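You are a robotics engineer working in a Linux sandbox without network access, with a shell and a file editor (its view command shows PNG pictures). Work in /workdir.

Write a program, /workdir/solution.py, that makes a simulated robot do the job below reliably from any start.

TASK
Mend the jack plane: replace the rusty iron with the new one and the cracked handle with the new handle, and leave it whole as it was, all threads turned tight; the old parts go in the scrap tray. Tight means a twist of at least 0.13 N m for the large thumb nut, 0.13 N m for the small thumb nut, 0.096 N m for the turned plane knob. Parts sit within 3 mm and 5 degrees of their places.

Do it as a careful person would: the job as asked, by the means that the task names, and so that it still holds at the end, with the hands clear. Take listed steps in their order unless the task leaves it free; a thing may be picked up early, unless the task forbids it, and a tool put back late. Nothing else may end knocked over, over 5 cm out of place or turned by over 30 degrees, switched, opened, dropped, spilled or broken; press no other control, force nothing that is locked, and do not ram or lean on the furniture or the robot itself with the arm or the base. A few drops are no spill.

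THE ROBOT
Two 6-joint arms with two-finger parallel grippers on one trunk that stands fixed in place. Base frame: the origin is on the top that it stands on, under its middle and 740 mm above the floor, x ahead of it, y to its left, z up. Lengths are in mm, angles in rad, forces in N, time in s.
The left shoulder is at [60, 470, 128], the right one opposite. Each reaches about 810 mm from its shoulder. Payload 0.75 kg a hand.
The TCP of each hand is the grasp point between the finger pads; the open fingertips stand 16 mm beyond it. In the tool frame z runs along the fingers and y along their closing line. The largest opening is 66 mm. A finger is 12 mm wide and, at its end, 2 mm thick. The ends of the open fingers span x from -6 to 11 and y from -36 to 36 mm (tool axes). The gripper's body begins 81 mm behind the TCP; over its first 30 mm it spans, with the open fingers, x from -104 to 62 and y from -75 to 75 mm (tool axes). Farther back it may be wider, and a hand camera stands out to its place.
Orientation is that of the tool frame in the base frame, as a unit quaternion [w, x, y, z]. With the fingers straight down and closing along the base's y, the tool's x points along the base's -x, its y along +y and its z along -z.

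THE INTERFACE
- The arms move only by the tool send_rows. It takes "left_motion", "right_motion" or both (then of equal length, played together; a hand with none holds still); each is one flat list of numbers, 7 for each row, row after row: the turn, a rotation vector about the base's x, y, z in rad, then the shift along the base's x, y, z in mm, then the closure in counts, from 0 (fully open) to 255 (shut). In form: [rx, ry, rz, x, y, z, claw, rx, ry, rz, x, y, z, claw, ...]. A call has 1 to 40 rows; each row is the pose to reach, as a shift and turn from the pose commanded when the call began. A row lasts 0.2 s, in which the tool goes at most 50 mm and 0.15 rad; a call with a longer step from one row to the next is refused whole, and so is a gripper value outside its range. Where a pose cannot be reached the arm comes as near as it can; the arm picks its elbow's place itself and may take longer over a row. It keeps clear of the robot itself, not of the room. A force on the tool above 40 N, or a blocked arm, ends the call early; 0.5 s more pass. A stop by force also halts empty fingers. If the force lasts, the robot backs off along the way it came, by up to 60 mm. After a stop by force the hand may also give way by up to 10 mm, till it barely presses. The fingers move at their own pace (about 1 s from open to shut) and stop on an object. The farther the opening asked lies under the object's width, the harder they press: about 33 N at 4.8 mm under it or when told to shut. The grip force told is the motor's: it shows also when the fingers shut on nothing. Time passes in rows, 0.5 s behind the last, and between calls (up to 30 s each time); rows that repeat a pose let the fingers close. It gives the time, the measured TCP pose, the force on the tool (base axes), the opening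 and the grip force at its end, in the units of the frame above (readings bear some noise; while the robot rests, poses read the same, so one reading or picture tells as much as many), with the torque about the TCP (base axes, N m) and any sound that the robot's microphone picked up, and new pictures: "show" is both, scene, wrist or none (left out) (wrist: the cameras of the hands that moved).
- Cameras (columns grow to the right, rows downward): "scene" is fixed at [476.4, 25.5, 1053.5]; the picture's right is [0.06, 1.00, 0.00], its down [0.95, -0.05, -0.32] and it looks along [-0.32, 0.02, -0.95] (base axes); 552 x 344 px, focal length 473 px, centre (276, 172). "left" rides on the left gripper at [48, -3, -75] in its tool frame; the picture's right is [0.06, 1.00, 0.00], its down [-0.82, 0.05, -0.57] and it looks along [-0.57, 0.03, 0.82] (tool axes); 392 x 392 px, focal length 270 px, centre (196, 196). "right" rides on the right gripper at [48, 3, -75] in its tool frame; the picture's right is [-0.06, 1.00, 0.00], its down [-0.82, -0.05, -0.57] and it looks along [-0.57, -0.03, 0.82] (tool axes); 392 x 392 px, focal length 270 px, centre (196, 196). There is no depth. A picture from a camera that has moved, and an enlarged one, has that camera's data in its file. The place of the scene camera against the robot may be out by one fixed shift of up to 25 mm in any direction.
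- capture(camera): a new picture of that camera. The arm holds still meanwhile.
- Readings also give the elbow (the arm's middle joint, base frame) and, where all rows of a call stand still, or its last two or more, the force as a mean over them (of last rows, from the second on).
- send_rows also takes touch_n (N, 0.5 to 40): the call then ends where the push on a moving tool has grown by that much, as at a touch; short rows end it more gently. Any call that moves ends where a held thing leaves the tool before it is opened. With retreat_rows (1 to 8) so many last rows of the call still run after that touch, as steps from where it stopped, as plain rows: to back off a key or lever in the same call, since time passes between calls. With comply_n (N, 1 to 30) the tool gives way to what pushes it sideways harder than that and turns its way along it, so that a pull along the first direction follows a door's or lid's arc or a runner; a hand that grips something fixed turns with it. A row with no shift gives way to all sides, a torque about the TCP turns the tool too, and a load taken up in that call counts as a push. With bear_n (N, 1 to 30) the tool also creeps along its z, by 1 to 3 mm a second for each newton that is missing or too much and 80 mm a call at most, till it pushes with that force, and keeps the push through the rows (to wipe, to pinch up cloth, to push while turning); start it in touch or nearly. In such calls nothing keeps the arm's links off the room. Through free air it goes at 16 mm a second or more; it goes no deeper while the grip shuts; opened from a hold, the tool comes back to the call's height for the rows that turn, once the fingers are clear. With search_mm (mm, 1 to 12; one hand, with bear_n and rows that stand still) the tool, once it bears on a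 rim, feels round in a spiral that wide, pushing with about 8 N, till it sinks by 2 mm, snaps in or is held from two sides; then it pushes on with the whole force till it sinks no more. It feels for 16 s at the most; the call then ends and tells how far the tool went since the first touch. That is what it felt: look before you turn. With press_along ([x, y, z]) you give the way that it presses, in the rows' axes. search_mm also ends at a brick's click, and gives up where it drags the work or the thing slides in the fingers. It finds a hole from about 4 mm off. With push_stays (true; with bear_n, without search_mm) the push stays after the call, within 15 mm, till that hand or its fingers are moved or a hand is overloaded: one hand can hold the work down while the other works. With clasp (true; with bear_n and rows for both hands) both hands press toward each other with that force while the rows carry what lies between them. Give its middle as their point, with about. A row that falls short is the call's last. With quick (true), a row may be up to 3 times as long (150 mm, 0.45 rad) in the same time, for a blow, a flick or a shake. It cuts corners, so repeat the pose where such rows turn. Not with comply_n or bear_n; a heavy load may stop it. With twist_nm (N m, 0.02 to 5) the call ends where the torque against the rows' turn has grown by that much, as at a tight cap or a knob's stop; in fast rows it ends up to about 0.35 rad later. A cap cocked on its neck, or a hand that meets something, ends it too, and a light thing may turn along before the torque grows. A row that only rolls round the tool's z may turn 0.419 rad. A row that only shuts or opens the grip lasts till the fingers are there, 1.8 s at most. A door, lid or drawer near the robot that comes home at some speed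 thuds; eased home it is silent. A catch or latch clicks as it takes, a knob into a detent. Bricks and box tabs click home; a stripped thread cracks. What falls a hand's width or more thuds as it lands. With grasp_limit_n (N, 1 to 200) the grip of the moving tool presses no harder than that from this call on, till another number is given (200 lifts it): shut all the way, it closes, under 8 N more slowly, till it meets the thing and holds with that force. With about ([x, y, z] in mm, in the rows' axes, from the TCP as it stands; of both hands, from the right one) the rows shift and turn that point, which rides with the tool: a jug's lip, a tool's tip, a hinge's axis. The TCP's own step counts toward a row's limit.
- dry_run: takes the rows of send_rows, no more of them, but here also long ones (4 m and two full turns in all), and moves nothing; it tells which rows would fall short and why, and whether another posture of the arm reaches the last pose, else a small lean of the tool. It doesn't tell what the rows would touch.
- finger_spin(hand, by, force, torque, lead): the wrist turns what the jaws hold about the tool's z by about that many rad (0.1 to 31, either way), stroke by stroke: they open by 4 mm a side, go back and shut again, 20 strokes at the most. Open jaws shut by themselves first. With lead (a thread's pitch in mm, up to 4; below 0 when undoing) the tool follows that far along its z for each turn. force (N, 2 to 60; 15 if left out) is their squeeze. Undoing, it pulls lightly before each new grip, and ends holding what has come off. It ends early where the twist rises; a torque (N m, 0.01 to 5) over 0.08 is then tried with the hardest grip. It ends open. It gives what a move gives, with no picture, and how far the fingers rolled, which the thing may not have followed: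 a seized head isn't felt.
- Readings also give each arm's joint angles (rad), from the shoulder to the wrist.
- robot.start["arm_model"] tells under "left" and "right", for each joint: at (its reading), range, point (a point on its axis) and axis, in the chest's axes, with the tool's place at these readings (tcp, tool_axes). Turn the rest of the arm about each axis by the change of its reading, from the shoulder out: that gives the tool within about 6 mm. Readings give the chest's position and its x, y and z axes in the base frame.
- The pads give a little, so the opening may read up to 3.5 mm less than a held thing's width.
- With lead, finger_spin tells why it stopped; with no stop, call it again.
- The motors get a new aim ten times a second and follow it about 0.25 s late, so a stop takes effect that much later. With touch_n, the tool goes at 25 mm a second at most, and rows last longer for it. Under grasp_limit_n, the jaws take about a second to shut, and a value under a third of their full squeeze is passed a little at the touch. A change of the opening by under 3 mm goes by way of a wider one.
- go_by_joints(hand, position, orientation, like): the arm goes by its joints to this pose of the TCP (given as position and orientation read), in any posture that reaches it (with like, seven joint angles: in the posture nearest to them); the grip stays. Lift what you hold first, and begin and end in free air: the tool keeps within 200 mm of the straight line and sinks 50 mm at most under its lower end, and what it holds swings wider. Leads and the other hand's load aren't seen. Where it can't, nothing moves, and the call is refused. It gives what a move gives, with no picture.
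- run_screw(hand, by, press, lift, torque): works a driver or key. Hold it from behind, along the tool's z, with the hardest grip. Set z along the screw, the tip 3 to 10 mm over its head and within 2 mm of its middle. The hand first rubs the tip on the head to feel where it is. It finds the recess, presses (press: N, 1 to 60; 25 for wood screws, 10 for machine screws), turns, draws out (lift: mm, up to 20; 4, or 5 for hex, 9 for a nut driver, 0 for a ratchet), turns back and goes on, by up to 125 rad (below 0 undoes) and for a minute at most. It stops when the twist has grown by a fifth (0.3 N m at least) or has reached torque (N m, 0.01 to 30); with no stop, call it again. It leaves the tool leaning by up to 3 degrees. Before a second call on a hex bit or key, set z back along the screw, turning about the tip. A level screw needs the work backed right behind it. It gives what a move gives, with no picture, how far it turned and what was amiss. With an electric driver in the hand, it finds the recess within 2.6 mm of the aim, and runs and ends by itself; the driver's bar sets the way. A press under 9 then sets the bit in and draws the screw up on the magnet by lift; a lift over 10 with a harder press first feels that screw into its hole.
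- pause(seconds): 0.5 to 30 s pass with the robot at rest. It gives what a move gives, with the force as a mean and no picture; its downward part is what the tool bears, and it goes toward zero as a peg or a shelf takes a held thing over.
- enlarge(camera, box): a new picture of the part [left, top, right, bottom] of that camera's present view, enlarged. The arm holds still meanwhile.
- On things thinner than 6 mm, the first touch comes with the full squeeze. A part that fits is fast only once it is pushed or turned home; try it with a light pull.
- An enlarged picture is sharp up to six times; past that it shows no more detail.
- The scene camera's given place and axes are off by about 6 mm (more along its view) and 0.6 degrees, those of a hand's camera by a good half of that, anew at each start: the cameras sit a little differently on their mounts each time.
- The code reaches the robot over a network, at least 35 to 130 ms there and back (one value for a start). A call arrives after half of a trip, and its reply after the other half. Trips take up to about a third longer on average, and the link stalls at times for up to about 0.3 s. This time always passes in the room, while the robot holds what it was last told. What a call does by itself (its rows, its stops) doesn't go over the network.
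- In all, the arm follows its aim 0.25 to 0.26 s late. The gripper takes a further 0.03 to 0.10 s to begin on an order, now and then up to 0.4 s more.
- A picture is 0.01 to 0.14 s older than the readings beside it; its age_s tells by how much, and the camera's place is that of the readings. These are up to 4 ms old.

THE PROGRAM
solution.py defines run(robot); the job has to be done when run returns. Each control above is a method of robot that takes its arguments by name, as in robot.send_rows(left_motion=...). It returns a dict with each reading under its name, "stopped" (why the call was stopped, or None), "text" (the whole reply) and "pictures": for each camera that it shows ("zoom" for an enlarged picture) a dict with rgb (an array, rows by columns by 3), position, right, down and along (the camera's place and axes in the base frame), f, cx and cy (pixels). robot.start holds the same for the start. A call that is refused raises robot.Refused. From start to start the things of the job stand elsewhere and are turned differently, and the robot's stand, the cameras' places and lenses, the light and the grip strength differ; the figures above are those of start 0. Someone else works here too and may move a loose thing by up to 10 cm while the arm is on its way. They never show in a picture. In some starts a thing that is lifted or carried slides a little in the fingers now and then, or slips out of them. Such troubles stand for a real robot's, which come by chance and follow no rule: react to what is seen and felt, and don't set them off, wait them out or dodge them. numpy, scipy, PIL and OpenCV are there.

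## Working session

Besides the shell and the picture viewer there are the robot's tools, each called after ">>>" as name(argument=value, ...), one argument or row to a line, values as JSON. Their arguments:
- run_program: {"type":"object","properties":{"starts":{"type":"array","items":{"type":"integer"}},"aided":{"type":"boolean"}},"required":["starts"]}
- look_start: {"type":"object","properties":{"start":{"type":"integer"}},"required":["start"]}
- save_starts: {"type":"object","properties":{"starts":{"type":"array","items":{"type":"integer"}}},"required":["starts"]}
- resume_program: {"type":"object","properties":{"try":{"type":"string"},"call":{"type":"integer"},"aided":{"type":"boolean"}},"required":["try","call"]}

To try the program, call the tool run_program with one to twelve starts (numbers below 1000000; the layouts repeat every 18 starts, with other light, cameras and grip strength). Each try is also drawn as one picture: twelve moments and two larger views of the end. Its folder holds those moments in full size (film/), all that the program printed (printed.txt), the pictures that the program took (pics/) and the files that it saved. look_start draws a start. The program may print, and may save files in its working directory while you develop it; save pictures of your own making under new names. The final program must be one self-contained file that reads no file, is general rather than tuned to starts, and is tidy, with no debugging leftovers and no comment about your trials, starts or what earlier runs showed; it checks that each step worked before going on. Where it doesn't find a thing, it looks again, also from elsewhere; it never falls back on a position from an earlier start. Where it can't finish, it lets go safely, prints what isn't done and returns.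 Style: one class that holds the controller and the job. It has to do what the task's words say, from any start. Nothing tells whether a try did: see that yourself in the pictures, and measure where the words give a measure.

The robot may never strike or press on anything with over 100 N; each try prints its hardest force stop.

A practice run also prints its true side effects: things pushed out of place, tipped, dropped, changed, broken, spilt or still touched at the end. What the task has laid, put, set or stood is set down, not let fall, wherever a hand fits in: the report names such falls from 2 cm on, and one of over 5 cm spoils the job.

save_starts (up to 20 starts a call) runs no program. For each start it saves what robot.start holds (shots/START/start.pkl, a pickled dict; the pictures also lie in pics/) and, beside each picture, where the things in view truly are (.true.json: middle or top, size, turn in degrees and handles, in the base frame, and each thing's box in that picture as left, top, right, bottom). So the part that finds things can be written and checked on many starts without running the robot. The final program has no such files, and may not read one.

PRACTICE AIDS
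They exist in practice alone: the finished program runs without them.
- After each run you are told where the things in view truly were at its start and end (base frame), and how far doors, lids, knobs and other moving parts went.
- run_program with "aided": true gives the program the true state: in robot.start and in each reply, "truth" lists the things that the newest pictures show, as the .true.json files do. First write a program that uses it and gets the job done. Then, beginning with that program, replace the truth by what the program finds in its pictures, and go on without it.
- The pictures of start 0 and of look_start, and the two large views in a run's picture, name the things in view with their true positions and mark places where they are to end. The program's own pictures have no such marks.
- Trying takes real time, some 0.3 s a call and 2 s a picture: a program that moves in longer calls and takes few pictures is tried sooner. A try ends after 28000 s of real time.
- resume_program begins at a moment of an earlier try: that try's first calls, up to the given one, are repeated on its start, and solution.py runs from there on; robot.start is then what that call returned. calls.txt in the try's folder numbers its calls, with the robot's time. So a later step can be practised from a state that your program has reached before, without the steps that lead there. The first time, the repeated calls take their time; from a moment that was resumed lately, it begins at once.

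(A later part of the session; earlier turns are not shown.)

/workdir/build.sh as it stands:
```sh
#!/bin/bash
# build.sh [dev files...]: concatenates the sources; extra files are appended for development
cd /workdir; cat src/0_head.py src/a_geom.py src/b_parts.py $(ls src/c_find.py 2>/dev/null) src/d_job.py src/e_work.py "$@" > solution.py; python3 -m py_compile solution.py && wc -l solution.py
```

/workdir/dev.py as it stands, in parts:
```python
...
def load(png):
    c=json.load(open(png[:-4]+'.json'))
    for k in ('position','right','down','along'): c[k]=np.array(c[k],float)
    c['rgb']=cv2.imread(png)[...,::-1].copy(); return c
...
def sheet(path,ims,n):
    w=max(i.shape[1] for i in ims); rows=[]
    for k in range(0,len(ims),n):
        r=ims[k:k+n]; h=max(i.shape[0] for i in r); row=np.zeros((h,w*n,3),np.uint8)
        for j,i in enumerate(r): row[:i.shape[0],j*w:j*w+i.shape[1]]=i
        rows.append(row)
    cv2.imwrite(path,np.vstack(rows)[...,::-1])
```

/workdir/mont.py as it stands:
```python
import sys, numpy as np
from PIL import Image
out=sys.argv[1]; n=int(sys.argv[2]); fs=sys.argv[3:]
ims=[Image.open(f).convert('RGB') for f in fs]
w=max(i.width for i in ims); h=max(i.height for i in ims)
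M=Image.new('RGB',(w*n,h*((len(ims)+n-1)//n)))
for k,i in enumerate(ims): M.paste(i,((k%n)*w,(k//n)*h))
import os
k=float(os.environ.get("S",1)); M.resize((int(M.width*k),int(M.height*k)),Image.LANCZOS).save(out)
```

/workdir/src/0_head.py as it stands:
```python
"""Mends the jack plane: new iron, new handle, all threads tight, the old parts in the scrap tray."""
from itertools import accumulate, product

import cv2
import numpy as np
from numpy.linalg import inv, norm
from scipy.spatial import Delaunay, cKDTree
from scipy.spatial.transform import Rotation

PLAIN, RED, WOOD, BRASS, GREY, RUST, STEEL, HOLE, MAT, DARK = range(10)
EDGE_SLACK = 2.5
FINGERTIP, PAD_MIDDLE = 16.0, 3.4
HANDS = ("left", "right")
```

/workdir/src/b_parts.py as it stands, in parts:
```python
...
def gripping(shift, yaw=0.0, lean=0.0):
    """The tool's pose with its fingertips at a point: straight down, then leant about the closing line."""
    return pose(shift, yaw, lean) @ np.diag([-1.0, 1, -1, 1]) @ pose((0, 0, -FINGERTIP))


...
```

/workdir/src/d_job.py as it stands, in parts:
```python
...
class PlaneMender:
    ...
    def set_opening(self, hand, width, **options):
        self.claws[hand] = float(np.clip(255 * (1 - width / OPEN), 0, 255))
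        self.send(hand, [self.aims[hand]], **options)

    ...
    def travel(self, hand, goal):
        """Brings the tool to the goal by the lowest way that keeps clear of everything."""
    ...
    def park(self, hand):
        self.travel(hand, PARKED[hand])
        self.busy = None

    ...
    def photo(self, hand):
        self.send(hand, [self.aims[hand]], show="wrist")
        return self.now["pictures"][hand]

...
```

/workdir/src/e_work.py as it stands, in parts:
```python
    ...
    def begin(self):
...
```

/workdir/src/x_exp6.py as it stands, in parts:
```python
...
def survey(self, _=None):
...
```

View /tmp/m1.png

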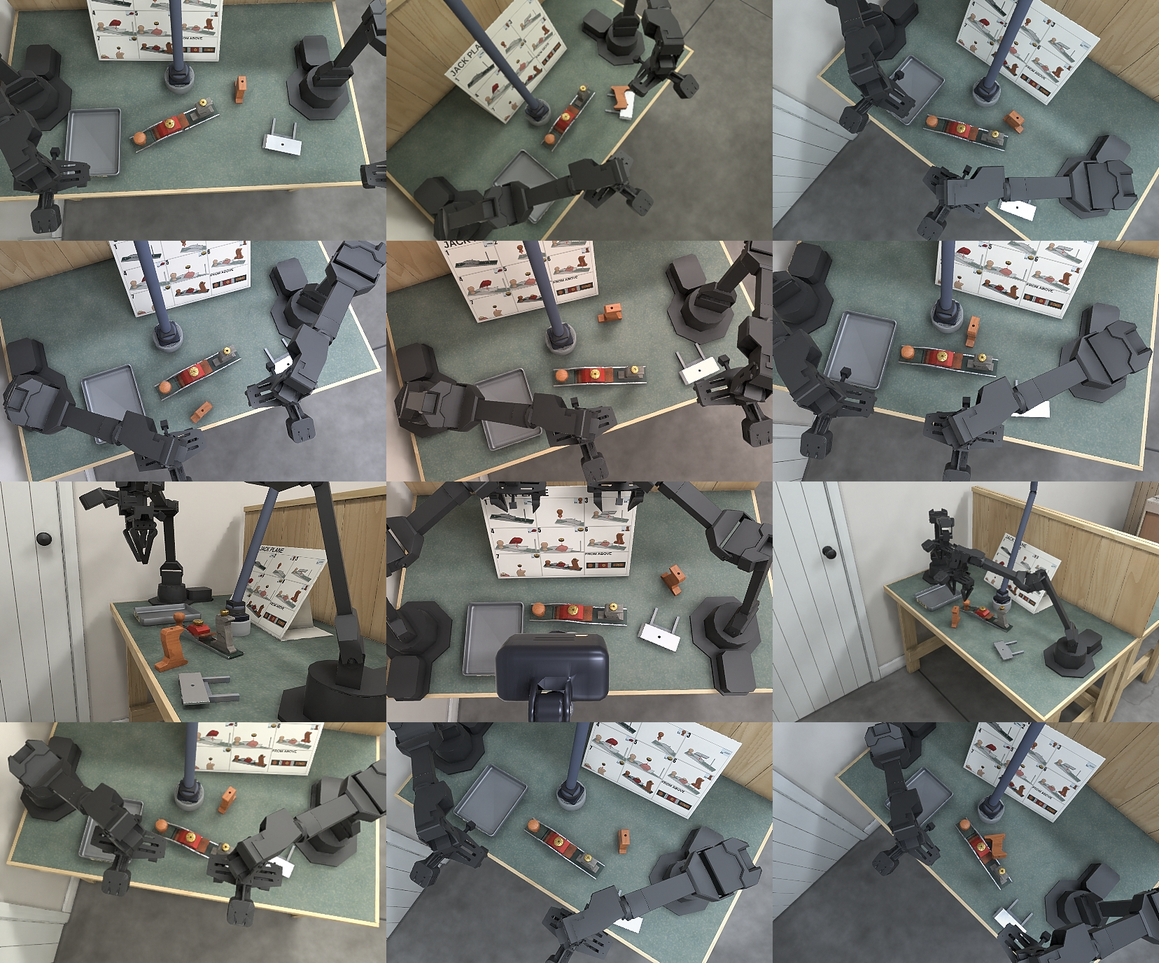

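```bash
cd /workdir && cat > src/x_exp7.py <<'EOF'
def exp(m, robot):
    m.fitted = set(); m.begin(); views = []
    for hand, s in (("left", 1), ("right", -1)):
        m.set_opening(hand, 0)
        for x, y, z, yaw in ((190, 400, 330, -90), (190, 220, 330, -90), (190, 60, 300, -90), (90, 300, 330, 0)):
            try: m.travel(hand, gripping((x, s * y, z), s * yaw))
            except RuntimeError as e: print('ERR', e); continue
            p = m.photo(hand); views.append((hand, dict((a, b) for a, b in m.now.items() if a != 'pictures'), p))
    m.park(m.busy)
    d = {a: b for a, b in m.__dict__.items() if a not in ('robot', 'now')}
    pickle.dump((d, views, robot.start['truth']), open('survey.pkl', 'wb'))
for _n in ('settle', 'glide', 'travel'): pass
import builtins
def print(*a, **k):
    if 'ERR' in a or 'Traceback' in str(a[0]) or 'STOP' in a: builtins.print(*a, **k)
EOF
./build.sh src/x_dbg.py src/x_exp7.py
```

```text
1256 solution.py
```

>>> run_program(
  starts=[36,37,38,39,40,41,42,43,44],
  aided=true,
)

```text
start 36: the program ran to its end; ended at 63 s after 34 calls; force stops 0; side effects: none; picture: runs/022_start36/film.png
truly, at the start (base frame, mm): jack plane middle [164.0, -20.0, 54.0], turned 113.0 degrees; new iron middle [243.0, 322.0, 14.0], turned 75.0 degrees; lever cap middle [173.0, -41.0, 26.0], turned 113.0 degrees; new handle middle [52.0, 199.0, 47.0], turned -3.0 degrees; turned plane knob middle [212.0, -130.0, 32.0], turned 113.0 degrees; large thumb nut middle [171.0, -35.0, 50.0], turned 113.0 degrees; small thumb nut middle [126.0, 70.0, 107.0], turned 113.0 degrees; rusty iron middle [171.0, -35.0, 16.0], turned 113.0 degrees; cracked handle middle [126.0, 70.0, 53.0], turned 113.0 degrees; scrap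 top [210.0, -280.0, 4.0], turned 90.0 degrees; scrap tray middle [210.0, -280.0, 14.0], turned 90.0 degrees; iron rest middle [214.0, 330.0, 6.0], turned 75.0 degrees
truly, at the end (base frame, mm): jack plane middle [164.0, -20.0, 54.0], turned 113.0 degrees; new iron middle [243.0, 322.0, 14.0], turned 75.0 degrees; lever cap middle [173.0, -41.0, 26.0], turned 113.0 degrees; new handle middle [52.0, 199.0, 47.0], turned -3.0 degrees; turned plane knob middle [212.0, -130.0, 32.0], turned 113.0 degrees; large thumb nut middle [171.0, -35.0, 50.0], turned 113.0 degrees; small thumb nut middle [126.0, 70.0, 107.0], turned 113.0 degrees; rusty iron middle [171.0, -35.0, 16.0], turned 113.0 degrees; cracked handle middle [126.0, 70.0, 53.0], turned 113.0 degrees; scrap top [210.0, -280.0, 4.0], turned 90.0 degrees; iron rest middle [214.0, 330.0, 6.0], turned 75.0 degrees; scrap tray middle [210.0, -280.0, 14.0], turned 90.0 degrees
ERR the right arm cannot reach its goal

start 37: the program ran to its end; ended at 61 s after 32 calls; force stops 0; side effects: none; picture: runs/022_start37/film.png
truly, at the start (base frame, mm): jack plane middle [103.0, 66.0, 54.0], turned 95.0 degrees; new iron middle [254.0, 254.0, 14.0], turned 120.0 degrees; lever cap middle [105.0, 43.0, 26.0], turned 95.0 degrees; new handle middle [218.0, 258.0, 28.0], turned -143.0 degrees; turned plane knob middle [113.0, -54.0, 32.0], turned 95.0 degrees; large thumb nut middle [104.0, 50.0, 50.0], turned 95.0 degrees; small thumb nut middle [95.0, 163.0, 107.0], turned 95.0 degrees; rusty iron middle [104.0, 49.0, 16.0], turned 95.0 degrees; cracked handle middle [95.0, 163.0, 53.0], turned 95.0 degrees; scrap top [160.0, -230.0, 4.0], turned 90.0 degrees; iron rest middle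 [228.0, 239.0, 6.0], turned 120.0 degrees; scrap tray middle [160.0, -230.0, 14.0], turned 90.0 degrees
truly, at the end (base frame, mm): jack plane middle [103.0, 66.0, 54.0], turned 95.0 degrees; new iron middle [254.0, 254.0, 14.0], turned 120.0 degrees; lever cap middle [105.0, 43.0, 26.0], turned 95.0 degrees; new handle middle [218.0, 258.0, 28.0], turned -143.0 degrees; turned plane knob middle [113.0, -54.0, 32.0], turned 95.0 degrees; large thumb nut middle [104.0, 50.0, 50.0], turned 95.0 degrees; small thumb nut middle [95.0, 163.0, 107.0], turned 95.0 degrees; rusty iron middle [104.0, 49.0, 16.0], turned 95.0 degrees; cracked handle middle [95.0, 163.0, 53.0], turned 95.0 degrees; scrap top [160.0, -230.0, 4.0], turned 90.0 degrees; iron rest middle [228.0, 239.0, 6.0], turned 120.0 degrees; scrap tray middle [160.0, -230.0, 14.0], turned 90.0 degrees
  [28] send_rows {} STOP stopped in row 18 (right hand): the arm was blocked (upper arm on something outside); the commanded pose is now the measured one | time: 51.1 / right joints allow a turn about the tool's z of: [4.014, -1.92] / the right upper arm leant on something, up to 44 N / hardest press of base, trunk or arm so far: 43 N / stops so far: 1 / stopped in row 18 (right hand): the arm was blocked (upper arm on something outside); the commanded pose is now the measured one
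ERR the right arm stopped in row 18 (right hand): the arm was blocked (upper arm on something outside); the commanded pose is now the measured one
  [29] send_rows {} STOP stopped in row 3 (right hand): the arm was blocked (upper arm on something outside); the commanded pose is now the measured one | time: 52.1 / right joints allow a turn about the tool's z of: [4.014, -1.92] / the right upper arm leant on something, up to 31 N / hardest press of base, trunk or arm so far: 43 N / stops so far: 2 / stopped in row 3 (right hand): the arm was blocked (upper arm on something outside); the commanded pose is now the measured one
ERR the right arm stopped in row 3 (right hand): the arm was blocked (upper arm on something outside); the commanded pose is now the measured one
ERR the right arm cannot reach its goal

start 38: the program ran to its end; ended at 62 s after 32 calls; force stops 0; side effects: none; picture: runs/022_start38/film.png
truly, at the start (base frame, mm): jack plane middle [161.0, 28.0, 54.0], turned 111.0 degrees; new iron middle [262.0, 318.0, 14.0], turned 107.0 degrees; lever cap middle [170.0, 7.0, 26.0], turned 111.0 degrees; new handle middle [33.0, 146.0, 47.0], turned -96.0 degrees; turned plane knob middle [205.0, -83.0, 32.0], turned 111.0 degrees; large thumb nut middle [167.0, 13.0, 50.0], turned 111.0 degrees; small thumb nut middle [125.0, 119.0, 107.0], turned 111.0 degrees; rusty iron middle [167.0, 13.0, 16.0], turned 111.0 degrees; cracked handle middle [125.0, 119.0, 53.0], turned 111.0 degrees; scrap top [160.0, -230.0, 4.0], turned 90.0 degrees; iron rest middle [233.0, 309.0, 6.0], turned 107.0 degrees; scrap tray middle [160.0, -230.0, 14.0], turned 90.0 degrees
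truly, at the end (base frame, mm): jack plane middle [161.0, 28.0, 54.0], turned 111.0 degrees; new iron middle [262.0, 318.0, 14.0], turned 107.0 degrees; lever cap middle [170.0, 7.0, 26.0], turned 111.0 degrees; new handle middle [33.0, 146.0, 47.0], turned -96.0 degrees; turned plane knob middle [205.0, -83.0, 32.0], turned 111.0 degrees; large thumb nut middle [167.0, 13.0, 50.0], turned 111.0 degrees; small thumb nut middle [125.0, 119.0, 107.0], turned 111.0 degrees; rusty iron middle [167.0, 13.0, 16.0], turned 111.0 degrees; cracked handle middle [125.0, 119.0, 53.0], turned 111.0 degrees; scrap top [160.0, -230.0, 4.0], turned 90.0 degrees; iron rest middle [233.0, 309.0, 6.0], turned 107.0 degrees; scrap tray middle [160.0, -230.0, 14.0], turned 90.0 degrees
  [28] send_rows {} STOP stopped in row 16 (right hand): the arm was blocked (upper arm on something outside); the commanded pose is now the measured one | time: 52.0 / right joints allow a turn about the tool's z of: [4.014, -1.92] / the right upper arm leant on something, up to 45 N / hardest press of base, trunk or arm so far: 44 N / stops so far: 1 / stopped in row 16 (right hand): the arm was blocked (upper arm on something outside); the commanded pose is now the measured one
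ERR the right arm stopped in row 16 (right hand): the arm was blocked (upper arm on something outside); the commanded pose is now the measured one
  [29] send_rows {} STOP stopped in row 3 (right hand): the arm was blocked (upper arm on something outside); the commanded pose is now the measured one | time: 53.0 / right joints allow a turn about the tool's z of: [4.014, -1.92] / the right upper arm leant on something, up to 49 N / hardest press of base, trunk or arm so far: 46 N / stops so far: 2 / stopped in row 3 (right hand): the arm was blocked (upper arm on something outside); the commanded pose is now the measured one
ERR the right arm stopped in row 3 (right hand): the arm was blocked (upper arm on something outside); the commanded pose is now the measured one
ERR the right arm cannot reach its goal

start 39: the program ran to its end; ended at 62 s after 32 calls; force stops 0; side effects: none; picture: runs/022_start39/film.png
truly, at the start (base frame, mm): jack plane middle [145.0, 60.0, 54.0], turned 100.0 degrees; new iron middle [213.0, 352.0, 14.0], turned 101.0 degrees; lever cap middle [149.0, 38.0, 26.0], turned 100.0 degrees; new handle middle [274.0, 29.0, 47.0], turned 114.0 degrees; turned plane knob middle [166.0, -58.0, 32.0], turned 100.0 degrees; large thumb nut middle [147.0, 44.0, 50.0], turned 100.0 degrees; small thumb nut middle [127.0, 156.0, 107.0], turned 100.0 degrees; rusty iron middle [148.0, 43.0, 16.0], turned 100.0 degrees; cracked handle middle [127.0, 156.0, 53.0], turned 100.0 degrees; iron rest middle [184.0, 346.0, 6.0], turned 101.0 degrees; scrap tray middle [160.0, -230.0, 14.0], turned 90.0 degrees
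truly, at the end (base frame, mm): jack plane middle [145.0, 60.0, 54.0], turned 100.0 degrees; new iron middle [213.0, 352.0, 14.0], turned 101.0 degrees; lever cap middle [149.0, 38.0, 26.0], turned 100.0 degrees; new handle middle [274.0, 29.0, 47.0], turned 114.0 degrees; turned plane knob middle [166.0, -58.0, 32.0], turned 100.0 degrees; large thumb nut middle [147.0, 44.0, 50.0], turned 100.0 degrees; small thumb nut middle [127.0, 156.0, 107.0], turned 100.0 degrees; rusty iron middle [148.0, 43.0, 16.0], turned 100.0 degrees; cracked handle middle [127.0, 156.0, 53.0], turned 100.0 degrees; scrap top [160.0, -230.0, 4.0], turned 90.0 degrees; iron rest middle [184.0, 346.0, 6.0], turned 101.0 degrees; scrap tray middle [160.0, -230.0, 14.0], turned 90.0 degrees
  [28] send_rows {} STOP stopped in row 15 (right hand): the arm was blocked (upper arm on something outside); the commanded pose is now the measured one | time: 51.4 / right joints allow a turn about the tool's z of: [4.014, -2.094] / the right upper arm leant on something, up to 56 N / hardest press of base, trunk or arm so far: 55 N / stops so far: 1 / stopped in row 15 (right hand): the arm was blocked (upper arm on something outside); the commanded pose is now the measured one
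ERR the right arm stopped in row 15 (right hand): the arm was blocked (upper arm on something outside); the commanded pose is now the measured one
  [29] send_rows {} STOP stopped in row 3 (right hand): the arm was blocked (upper arm on something outside); the commanded pose is now the measured one | time: 52.8 / right joints allow a turn about the tool's z of: [3.84, -2.094] / the right upper arm leant on something, up to 51 N / hardest press of base, trunk or arm so far: 55 N / stops so far: 2 / stopped in row 3 (right hand): the arm was blocked (upper arm on something outside); the commanded pose is now the measured one
ERR the right arm stopped in row 3 (right hand): the arm was blocked (upper arm on something outside); the commanded pose is now the measured one
ERR the right arm cannot reach its goal

start 40: the program ran to its end; ended at 59 s after 32 calls; force stops 0; side effects: none; picture: runs/022_start40/film.png
truly, at the start (base frame, mm): jack plane middle [154.0, 81.0, 54.0], turned 73.0 degrees; new iron middle [241.0, 388.0, 14.0], turned 96.0 degrees; lever cap middle [148.0, 59.0, 26.0], turned 73.0 degrees; new handle middle [-23.0, 178.0, 47.0], turned 81.0 degrees; turned plane knob middle [120.0, -34.0, 32.0], turned 73.0 degrees; large thumb nut middle [149.0, 65.0, 50.0], turned 73.0 degrees; small thumb nut middle [182.0, 174.0, 107.0], turned 73.0 degrees; rusty iron middle [149.0, 65.0, 16.0], turned 73.0 degrees; cracked handle middle [182.0, 174.0, 53.0], turned 73.0 degrees; scrap top [160.0, -230.0, 4.0], turned 90.0 degrees; iron rest middle [211.0, 385.0, 6.0], turned 96.0 degrees; scrap tray middle [160.0, -230.0, 14.0], turned 90.0 degrees
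truly, at the end (base frame, mm): jack plane middle [154.0, 81.0, 54.0], turned 73.0 degrees; new iron middle [241.0, 388.0, 14.0], turned 96.0 degrees; lever cap middle [148.0, 59.0, 26.0], turned 73.0 degrees; new handle middle [-23.0, 178.0, 47.0], turned 81.0 degrees; turned plane knob middle [120.0, -34.0, 32.0], turned 73.0 degrees; large thumb nut middle [149.0, 65.0, 50.0], turned 73.0 degrees; small thumb nut middle [182.0, 174.0, 107.0], turned 73.0 degrees; rusty iron middle [149.0, 65.0, 16.0], turned 73.0 degrees; cracked handle middle [182.0, 174.0, 53.0], turned 73.0 degrees; scrap top [160.0, -230.0, 4.0], turned 90.0 degrees; iron rest middle [211.0, 385.0, 6.0], turned 96.0 degrees; scrap tray middle [160.0, -230.0, 14.0], turned 90.0 degrees
  [28] send_rows {} STOP stopped in row 15 (right hand): the arm was blocked (upper arm on something outside); the commanded pose is now the measured one | time: 49.4 / right joints allow a turn about the tool's z of: [3.84, -2.094] / the right upper arm leant on something, up to 56 N / hardest press of base, trunk or arm so far: 56 N / stops so far: 1 / stopped in row 15 (right hand): the arm was blocked (upper arm on something outside); the commanded pose is now the measured one
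ERR the right arm stopped in row 15 (right hand): the arm was blocked (upper arm on something outside); the commanded pose is now the measured one
  [29] send_rows {} STOP stopped in row 3 (right hand): the arm was blocked (upper arm on something outside); the commanded pose is now the measured one | time: 50.4 / right joints allow a turn about the tool's z of: [3.84, -2.094] / the right upper arm leant on something, up to 46 N / hardest press of base, trunk or arm so far: 56 N / stops so far: 2 / stopped in row 3 (right hand): the arm was blocked (upper arm on something outside); the commanded pose is now the measured one
ERR the right arm stopped in row 3 (right hand): the arm was blocked (upper arm on something outside); the commanded pose is now the measured one
ERR the right arm cannot reach its goal

start 41: the program ran to its end; ended at 61 s after 32 calls; force stops 0; side effects: none; picture: runs/022_start41/film.png
truly, at the start (base frame, mm): jack plane middle [136.0, 35.0, 54.0], turned 94.0 degrees; new iron middle [227.0, 298.0, 14.0], turned 101.0 degrees; lever cap middle [137.0, 12.0, 26.0], turned 94.0 degrees; new handle middle [39.0, 89.0, 47.0], turned 176.0 degrees; turned plane knob middle [144.0, -85.0, 32.0], turned 94.0 degrees; large thumb nut middle [137.0, 19.0, 50.0], turned 94.0 degrees; small thumb nut middle [130.0, 132.0, 107.0], turned 94.0 degrees; rusty iron middle [137.0, 18.0, 16.0], turned 94.0 degrees; cracked handle middle [130.0, 132.0, 53.0], turned 94.0 degrees; scrap tray middle [160.0, -230.0, 14.0], turned 90.0 degrees; iron rest middle [197.0, 293.0, 6.0], turned 101.0 degrees
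truly, at the end (base frame, mm): jack plane middle [136.0, 35.0, 54.0], turned 94.0 degrees; new iron middle [227.0, 298.0, 14.0], turned 101.0 degrees; lever cap middle [137.0, 12.0, 26.0], turned 94.0 degrees; new handle middle [39.0, 89.0, 47.0], turned 176.0 degrees; turned plane knob middle [144.0, -85.0, 32.0], turned 94.0 degrees; large thumb nut middle [137.0, 19.0, 50.0], turned 94.0 degrees; small thumb nut middle [130.0, 132.0, 107.0], turned 94.0 degrees; rusty iron middle [137.0, 18.0, 16.0], turned 94.0 degrees; cracked handle middle [130.0, 132.0, 53.0], turned 94.0 degrees; scrap top [160.0, -230.0, 4.0], turned 90.0 degrees; iron rest middle [197.0, 293.0, 6.0], turned 101.0 degrees; scrap tray middle [160.0, -230.0, 14.0], turned 90.0 degrees
  [28] send_rows {} STOP stopped in row 16 (right hand): the arm was blocked (upper arm on something outside); the commanded pose is now the measured one | time: 51.5 / right joints allow a turn about the tool's z of: [4.014, -1.92] / the right upper arm leant on something, up to 46 N / hardest press of base, trunk or arm so far: 45 N / stops so far: 1 / stopped in row 16 (right hand): the arm was blocked (upper arm on something outside); the commanded pose is now the measured one
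ERR the right arm stopped in row 16 (right hand): the arm was blocked (upper arm on something outside); the commanded pose is now the measured one
  [29] send_rows {} STOP stopped in row 3 (right hand): the arm was blocked (upper arm on something outside); the commanded pose is now the measured one | time: 52.5 / right joints allow a turn about the tool's z of: [4.014, -1.92] / the right upper arm leant on something, up to 43 N / hardest press of base, trunk or arm so far: 45 N / stops so far: 2 / stopped in row 3 (right hand): the arm was blocked (upper arm on something outside); the commanded pose is now the measured one
ERR the right arm stopped in row 3 (right hand): the arm was blocked (upper arm on something outside); the commanded pose is now the measured one
ERR the right arm cannot reach its goal

start 42: the program ran to its end; ended at 63 s after 32 calls; force stops 0; side effects: none; picture: runs/022_start42/film.png
truly, at the start (base frame, mm): jack plane middle [133.0, 35.0, 54.0], turned 104.0 degrees; new iron middle [266.0, 297.0, 14.0], turned 75.0 degrees; lever cap middle [138.0, 13.0, 26.0], turned 104.0 degrees; new handle middle [269.0, 170.0, 47.0], turned -165.0 degrees; turned plane knob middle [161.0, -82.0, 32.0], turned 104.0 degrees; large thumb nut middle [137.0, 19.0, 50.0], turned 104.0 degrees; small thumb nut middle [110.0, 130.0, 107.0], turned 104.0 degrees; rusty iron middle [137.0, 18.0, 16.0], turned 104.0 degrees; cracked handle middle [110.0, 130.0, 53.0], turned 104.0 degrees; iron rest middle [237.0, 305.0, 6.0], turned 75.0 degrees; scrap tray middle [160.0, -230.0, 14.0], turned 90.0 degrees
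truly, at the end (base frame, mm): jack plane middle [133.0, 35.0, 54.0], turned 104.0 degrees; new iron middle [266.0, 297.0, 14.0], turned 75.0 degrees; lever cap middle [138.0, 13.0, 26.0], turned 104.0 degrees; new handle middle [269.0, 170.0, 47.0], turned -165.0 degrees; turned plane knob middle [161.0, -82.0, 32.0], turned 104.0 degrees; large thumb nut middle [137.0, 19.0, 50.0], turned 104.0 degrees; small thumb nut middle [110.0, 130.0, 107.0], turned 104.0 degrees; rusty iron middle [137.0, 18.0, 16.0], turned 104.0 degrees; cracked handle middle [110.0, 130.0, 53.0], turned 104.0 degrees; scrap top [160.0, -230.0, 4.0], turned 90.0 degrees; iron rest middle [237.0, 305.0, 6.0], turned 75.0 degrees; scrap tray middle [160.0, -230.0, 14.0], turned 90.0 degrees
  [28] send_rows {} STOP stopped in row 16 (right hand): the arm was blocked (upper arm on something outside); the commanded pose is now the measured one | time: 52.8 / right joints allow a turn about the tool's z of: [3.84, -2.094] / the right upper arm leant on something, up to 48 N / hardest press of base, trunk or arm so far: 48 N / stops so far: 1 / stopped in row 16 (right hand): the arm was blocked (upper arm on something outside); the commanded pose is now the measured one
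ERR the right arm stopped in row 16 (right hand): the arm was blocked (upper arm on something outside); the commanded pose is now the measured one
  [29] send_rows {} STOP stopped in row 3 (right hand): the arm was blocked (upper arm on something outside); the commanded pose is now the measured one | time: 53.9 / right joints allow a turn about the tool's z of: [3.84, -2.094] / the right upper arm leant on something, up to 47 N / hardest press of base, trunk or arm so far: 48 N / stops so far: 2 / stopped in row 3 (right hand): the arm was blocked (upper arm on something outside); the commanded pose is now the measured one
ERR the right arm stopped in row 3 (right hand): the arm was blocked (upper arm on something outside); the commanded pose is now the measured one
ERR the right arm cannot reach its goal

start 43: the program ran to its end; ended at 60 s after 31 calls; force stops 0; side effects: none; picture: runs/022_start43/film.png
truly, at the start (base frame, mm): jack plane middle [111.0, -23.0, 54.0], turned -94.0 degrees; new iron middle [36.0, -264.0, 14.0], turned -114.0 degrees; lever cap middle [113.0, -1.0, 26.0], turned -94.0 degrees; new handle middle [208.0, -319.0, 47.0], turned 31.0 degrees; turned plane knob middle [120.0, 96.0, 32.0], turned -94.0 degrees; large thumb nut middle [113.0, -7.0, 50.0], turned -94.0 degrees; small thumb nut middle [104.0, -121.0, 107.0], turned -94.0 degrees; rusty iron middle [113.0, -7.0, 16.0], turned -94.0 degrees; cracked handle middle [104.0, -121.0, 53.0], turned -94.0 degrees; scrap top [40.0, 230.0, 4.0], turned -90.0 degrees; plane leaflet middle [333.0, 23.0, 133.0], turned -90.0 degrees; iron rest middle [63.0, -277.0, 6.0], turned -114.0 degrees; scrap tray middle [40.0, 230.0, 14.0], turned -90.0 degrees
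truly, at the end (base frame, mm): jack plane middle [111.0, -23.0, 54.0], turned -94.0 degrees; new iron middle [36.0, -264.0, 14.0], turned -114.0 degrees; lever cap middle [113.0, -1.0, 26.0], turned -94.0 degrees; new handle middle [208.0, -319.0, 47.0], turned 31.0 degrees; turned plane knob middle [120.0, 96.0, 32.0], turned -94.0 degrees; large thumb nut middle [113.0, -7.0, 50.0], turned -94.0 degrees; small thumb nut middle [104.0, -121.0, 107.0], turned -94.0 degrees; rusty iron middle [113.0, -7.0, 16.0], turned -94.0 degrees; cracked handle middle [104.0, -121.0, 53.0], turned -94.0 degrees; scrap top [40.0, 230.0, 4.0], turned -90.0 degrees; iron rest middle [63.0, -277.0, 6.0], turned -114.0 degrees
  [18] send_rows {} STOP stopped in row 16 (left hand): the arm was blocked (upper arm on something outside); the commanded pose is now the measured one | time: 27.0 / left joints allow a turn about the tool's z of: [1.92, -4.014] / the left upper arm leant on something, up to 46 N / hardest press of base, trunk or arm so far: 45 N / stops so far: 1 / stopped in row 16 (left hand): the arm was blocked (upper arm on something outside); the commanded pose is now the measured one
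ERR the left arm stopped in row 16 (left hand): the arm was blocked (upper arm on something outside); the commanded pose is now the measured one
  [19] send_rows {} STOP stopped in row 3 (left hand): the arm was blocked (upper arm on something outside); the commanded pose is now the measured one | time: 28.0 / left joints allow a turn about the tool's z of: [1.92, -4.014] / the left upper arm leant on something, up to 57 N / hardest press of base, trunk or arm so far: 53 N / stops so far: 2 / stopped in row 3 (left hand): the arm was blocked (upper arm on something outside); the commanded pose is now the measured one
ERR the left arm stopped in row 3 (left hand): the arm was blocked (upper arm on something outside); the commanded pose is now the measured one
  [22] send_rows {} STOP stopped in row 20 (left hand): the arm was blocked (upper arm on something outside); the commanded pose is now the measured one | time: 36.9 / left joints allow a turn about the tool's z of: [4.014, -1.92] / the left upper arm leant on something, up to 43 N / hardest press of base, trunk or arm so far: 53 N / stops so far: 3 / stopped in row 20 (left hand): the arm was blocked (upper arm on something outside); the commanded pose is now the measured one
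ERR the left arm stopped in row 20 (left hand): the arm was blocked (upper arm on something outside); the commanded pose is now the measured one
ERR the right arm cannot reach its goal

start 44: the program ran to its end; ended at 64 s after 34 calls; force stops 0; side effects: none; picture: runs/022_start44/film.png
truly, at the start (base frame, mm): jack plane middle [135.0, 18.0, 54.0], turned 102.0 degrees; new iron middle [242.0, 252.0, 14.0], turned 69.0 degrees; lever cap middle [140.0, -4.0, 26.0], turned 102.0 degrees; new handle middle [275.0, -43.0, 47.0], turned 35.0 degrees; turned plane knob middle [160.0, -100.0, 32.0], turned 102.0 degrees; large thumb nut middle [139.0, 2.0, 50.0], turned 102.0 degrees; small thumb nut middle [116.0, 114.0, 107.0], turned 102.0 degrees; rusty iron middle [139.0, 1.0, 16.0], turned 102.0 degrees; cracked handle middle [116.0, 114.0, 53.0], turned 102.0 degrees; scrap tray middle [210.0, -280.0, 14.0], turned 90.0 degrees; iron rest middle [214.0, 263.0, 6.0], turned 69.0 degrees
truly, at the end (base frame, mm): jack plane middle [135.0, 18.0, 54.0], turned 102.0 degrees; new iron middle [242.0, 252.0, 14.0], turned 69.0 degrees; lever cap middle [140.0, -4.0, 26.0], turned 102.0 degrees; new handle middle [275.0, -43.0, 47.0], turned 35.0 degrees; turned plane knob middle [160.0, -100.0, 32.0], turned 102.0 degrees; large thumb nut middle [139.0, 2.0, 50.0], turned 102.0 degrees; small thumb nut middle [116.0, 114.0, 107.0], turned 102.0 degrees; rusty iron middle [139.0, 1.0, 16.0], turned 102.0 degrees; cracked handle middle [116.0, 114.0, 53.0], turned 102.0 degrees; scrap top [210.0, -280.0, 4.0], turned 90.0 degrees; scrap tray middle [210.0, -280.0, 14.0], turned 90.0 degrees; iron rest middle [214.0, 263.0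, 6.0], turned 69.0 degrees
ERR the right arm cannot reach its goal
```

```bash
cd /workdir && cat > t_a.py <<'EOF'
import pickle, numpy as np
for s in (36,37,38,39,40,43,44):
    L=pickle.load(open(f'runs/022_start{s}/log.pkl','rb'))
    for n,k,kw,r in L:
        if r.get('stopped'):
            h='left' if 'left_motion' in kw else 'right'
            print(s,n,h,r[h+'_position'],r[h+'_joint angles'],r[h+'_elbow'])
for s in (36,44):
    L=pickle.load(open(f'runs/022_start{s}/log.pkl','rb'))
    for n,k,kw,r in L:
        if kw.get('show') and n>15:
            h='left' if 'left_motion' in kw else 'right'
            print('ok',s,n,h,r[h+'_position'],r[h+'_joint angles'],r[h+'_elbow'])
EOF
python3 t_a.py; ls runs/022_start38/film; S=0.6 python3 mont.py /tmp/m1.png 2 $(ls runs/022_start38/film/*.png | tail -4)
```

```text
37 28 right [193.4, -401.5, 344.1] [0.476, -0.59, 0.0, 1.7, -0.002, 2.039, -1.084] [-45.1, -523.0, 411.8]
37 29 right [197.6, -397.8, 347.1] [0.485, -0.574, 0.0, 1.679, -0.003, 2.037, -1.044] [-41.4, -521.4, 412.4]
38 28 right [194.4, -402.7, 344.1] [0.466, -0.586, 0.0, 1.696, -0.002, 2.042, -1.058] [-43.2, -518.0, 409.1]
38 29 right [199.0, -397.4, 350.6] [0.475, -0.576, 0.0, 1.669, 0.005, 2.03, -1.004] [-39.7, -522.1, 414.1]
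39 28 right [205.5, -405.4, 341.3] [0.422, -0.572, 0.0, 1.7, -0.003, 2.011, -0.962] [-40.4, -515.7, 412.6]
39 29 right [207.7, -405.4, 345.4] [0.422, -0.572, 0.0, 1.686, -0.009, 2.007, -0.93] [-42.6, -515.2, 412.5]
40 28 right [208.2, -405.8, 340.3] [0.414, -0.567, 0.0, 1.7, -0.005, 2.005, -0.93] [-40.0, -513.5, 413.8]
40 29 right [210.2, -404.6, 344.5] [0.414, -0.565, 0.0, 1.684, -0.002, 2.002, -0.909] [-41.8, -512.5, 413.7]
43 18 left [199.6, 403.6, 344.2] [0.44, -0.583, 0.0, 1.695, 0.003, 2.026, -1.028] [-43.3, 520.2, 410.1]
43 19 left [204.9, 399.0, 349.0] [0.454, -0.569, 0.0, 1.67, 0.002, 2.014, -0.976] [-38.6, 518.8, 413.1]
43 22 left [99.4, 258.1, 355.0] [1.388, -0.377, 0.0, 1.515, 0.0, 2.012, 1.105] [50.5, 523.9, 429.3]
ok 36 16 right [299.2, -470.9, 302.4] [-0.014, -0.374, 0.0, 1.698, 0.014, 1.805, -0.014] [5.8, -468.2, 426.9]
ok 36 19 left [189.2, 400.3, 346.1] [0.496, -0.602, 0.0, 1.7, 0.0, 2.04, -1.08] [-46.5, 531.4, 410.0]
ok 36 21 left [188.3, 222.3, 346.7] [1.093, -0.194, 0.0, 1.381, 0.002, 1.955, -0.48] [60.8, 469.4, 435.2]
ok 36 23 left [190.2, 61.8, 317.4] [1.262, 0.339, 0.0, 0.801, 0.0, 2.0, -0.311] [107.0, 319.8, 391.6]
ok 36 25 left [90.2, 299.7, 346.1] [1.398, -0.522, 0.0, 1.651, -0.002, 2.014, 1.396] [40.6, 570.5, 418.6]
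ok 36 29 right [190.2, -400.1, 346.9] [0.494, -0.602, 0.0, 1.696, 0.0, 2.037, -1.075] [-47.1, -530.6, 408.4]
ok 36 31 right [189.1, -220.7, 345.9] [1.094, -0.192, 0.0, 1.381, 0.0, 1.95, -0.478] [61.5, -469.6, 432.4]
ok 36 33 right [189.9, -60.6, 318.4] [1.265, 0.342, 0.0, 0.789, -0.002, 2.005, -0.311] [106.3, -318.3, 389.1]
ok 44 16 right [300.0, -469.0, 303.3] [-0.009, -0.372, 0.0, 1.693, 0.016, 1.806, -0.005] [6.1, -469.0, 427.7]
ok 44 19 left [189.5, 399.6, 345.5] [0.496, -0.599, 0.0, 1.7, 0.0, 2.042, -1.077] [-42.6, 525.4, 408.9]
ok 44 21 left [189.8, 223.7, 346.8] [1.091, -0.197, 0.0, 1.384, -0.005, 1.953, -0.483] [58.0, 467.7, 432.7]
ok 44 23 left [189.9, 62.0, 317.7] [1.262, 0.335, 0.0, 0.805, -0.002, 1.998, -0.307] [108.5, 323.7, 392.2]
ok 44 25 left [90.3, 299.1, 346.8] [1.398, -0.522, 0.0, 1.649, 0.0, 2.011, 1.393] [43.1, 565.5, 416.8]
ok 44 29 right [190.2, -399.9, 346.3] [0.494, -0.595, 0.0, 1.696, 0.0, 2.046, -1.08] [-46.7, -526.3, 410.8]
ok 44 31 right [190.9, -223.5, 346.9] [1.086, -0.195, 0.0, 1.382, -0.005, 1.95, -0.492] [59.7, -471.3, 434.5]
ok 44 33 right [189.6, -61.2, 318.6] [1.264, 0.342, 0.0, 0.791, -0.002, 2.007, -0.309] [106.3, -321.8, 390.5]
00_0s.png
01_6s.png
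02_15s.png
03_21s.png
04_27s.png
05_35s.png
06_35s.png
07_41s.png
08_48s.png
09_57s.png
10_62s.png
11_62s.png
```

View /workdir/runs/022_start38/film.png

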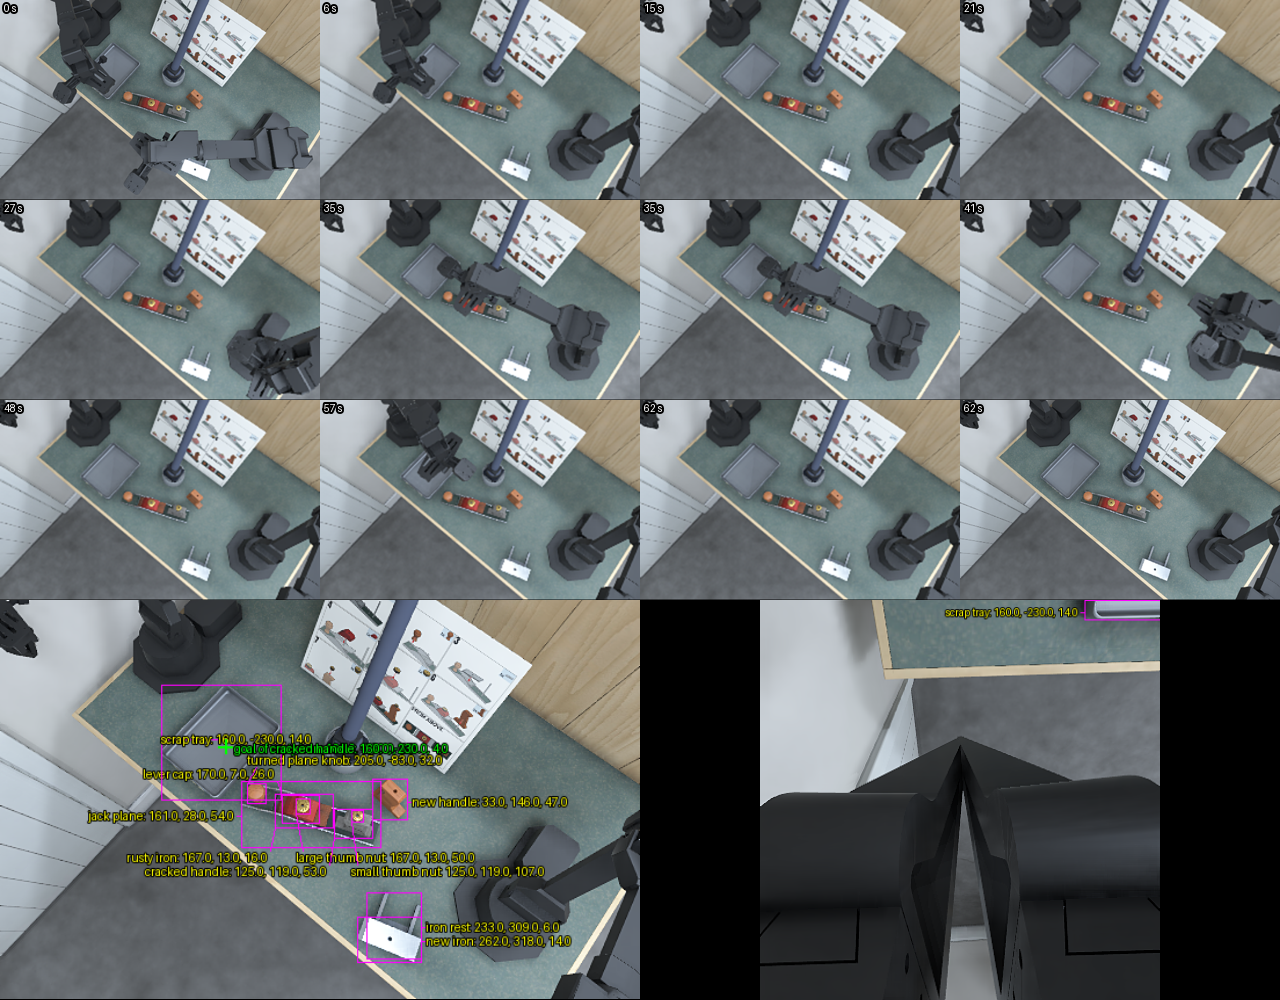

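```bash
cd /workdir
cat > t_a.py <<'EOF'
import pickle, numpy as np, dev, cv2
ims=[]
for s in (36,43):
    d,views,tr=pickle.load(open(f'runs/022_start{s}/survey.pkl','rb'))
    ims+=[cv2.resize(v[2]['rgb'],None,fx=.75,fy=.75) for v in views]
ims+=[cv2.resize(dev.load(f)['rgb'],None,fx=.75,fy=.75) for f in ('runs/021_start2/pics/156_left.png','runs/021_start2/pics/161_right.png','shots/2/pics/000_left.png','shots/2/pics/000_right.png')]
dev.sheet('/tmp/m1.png',ims,4)
EOF
python3 t_a.py
```

```text
(no output)
```

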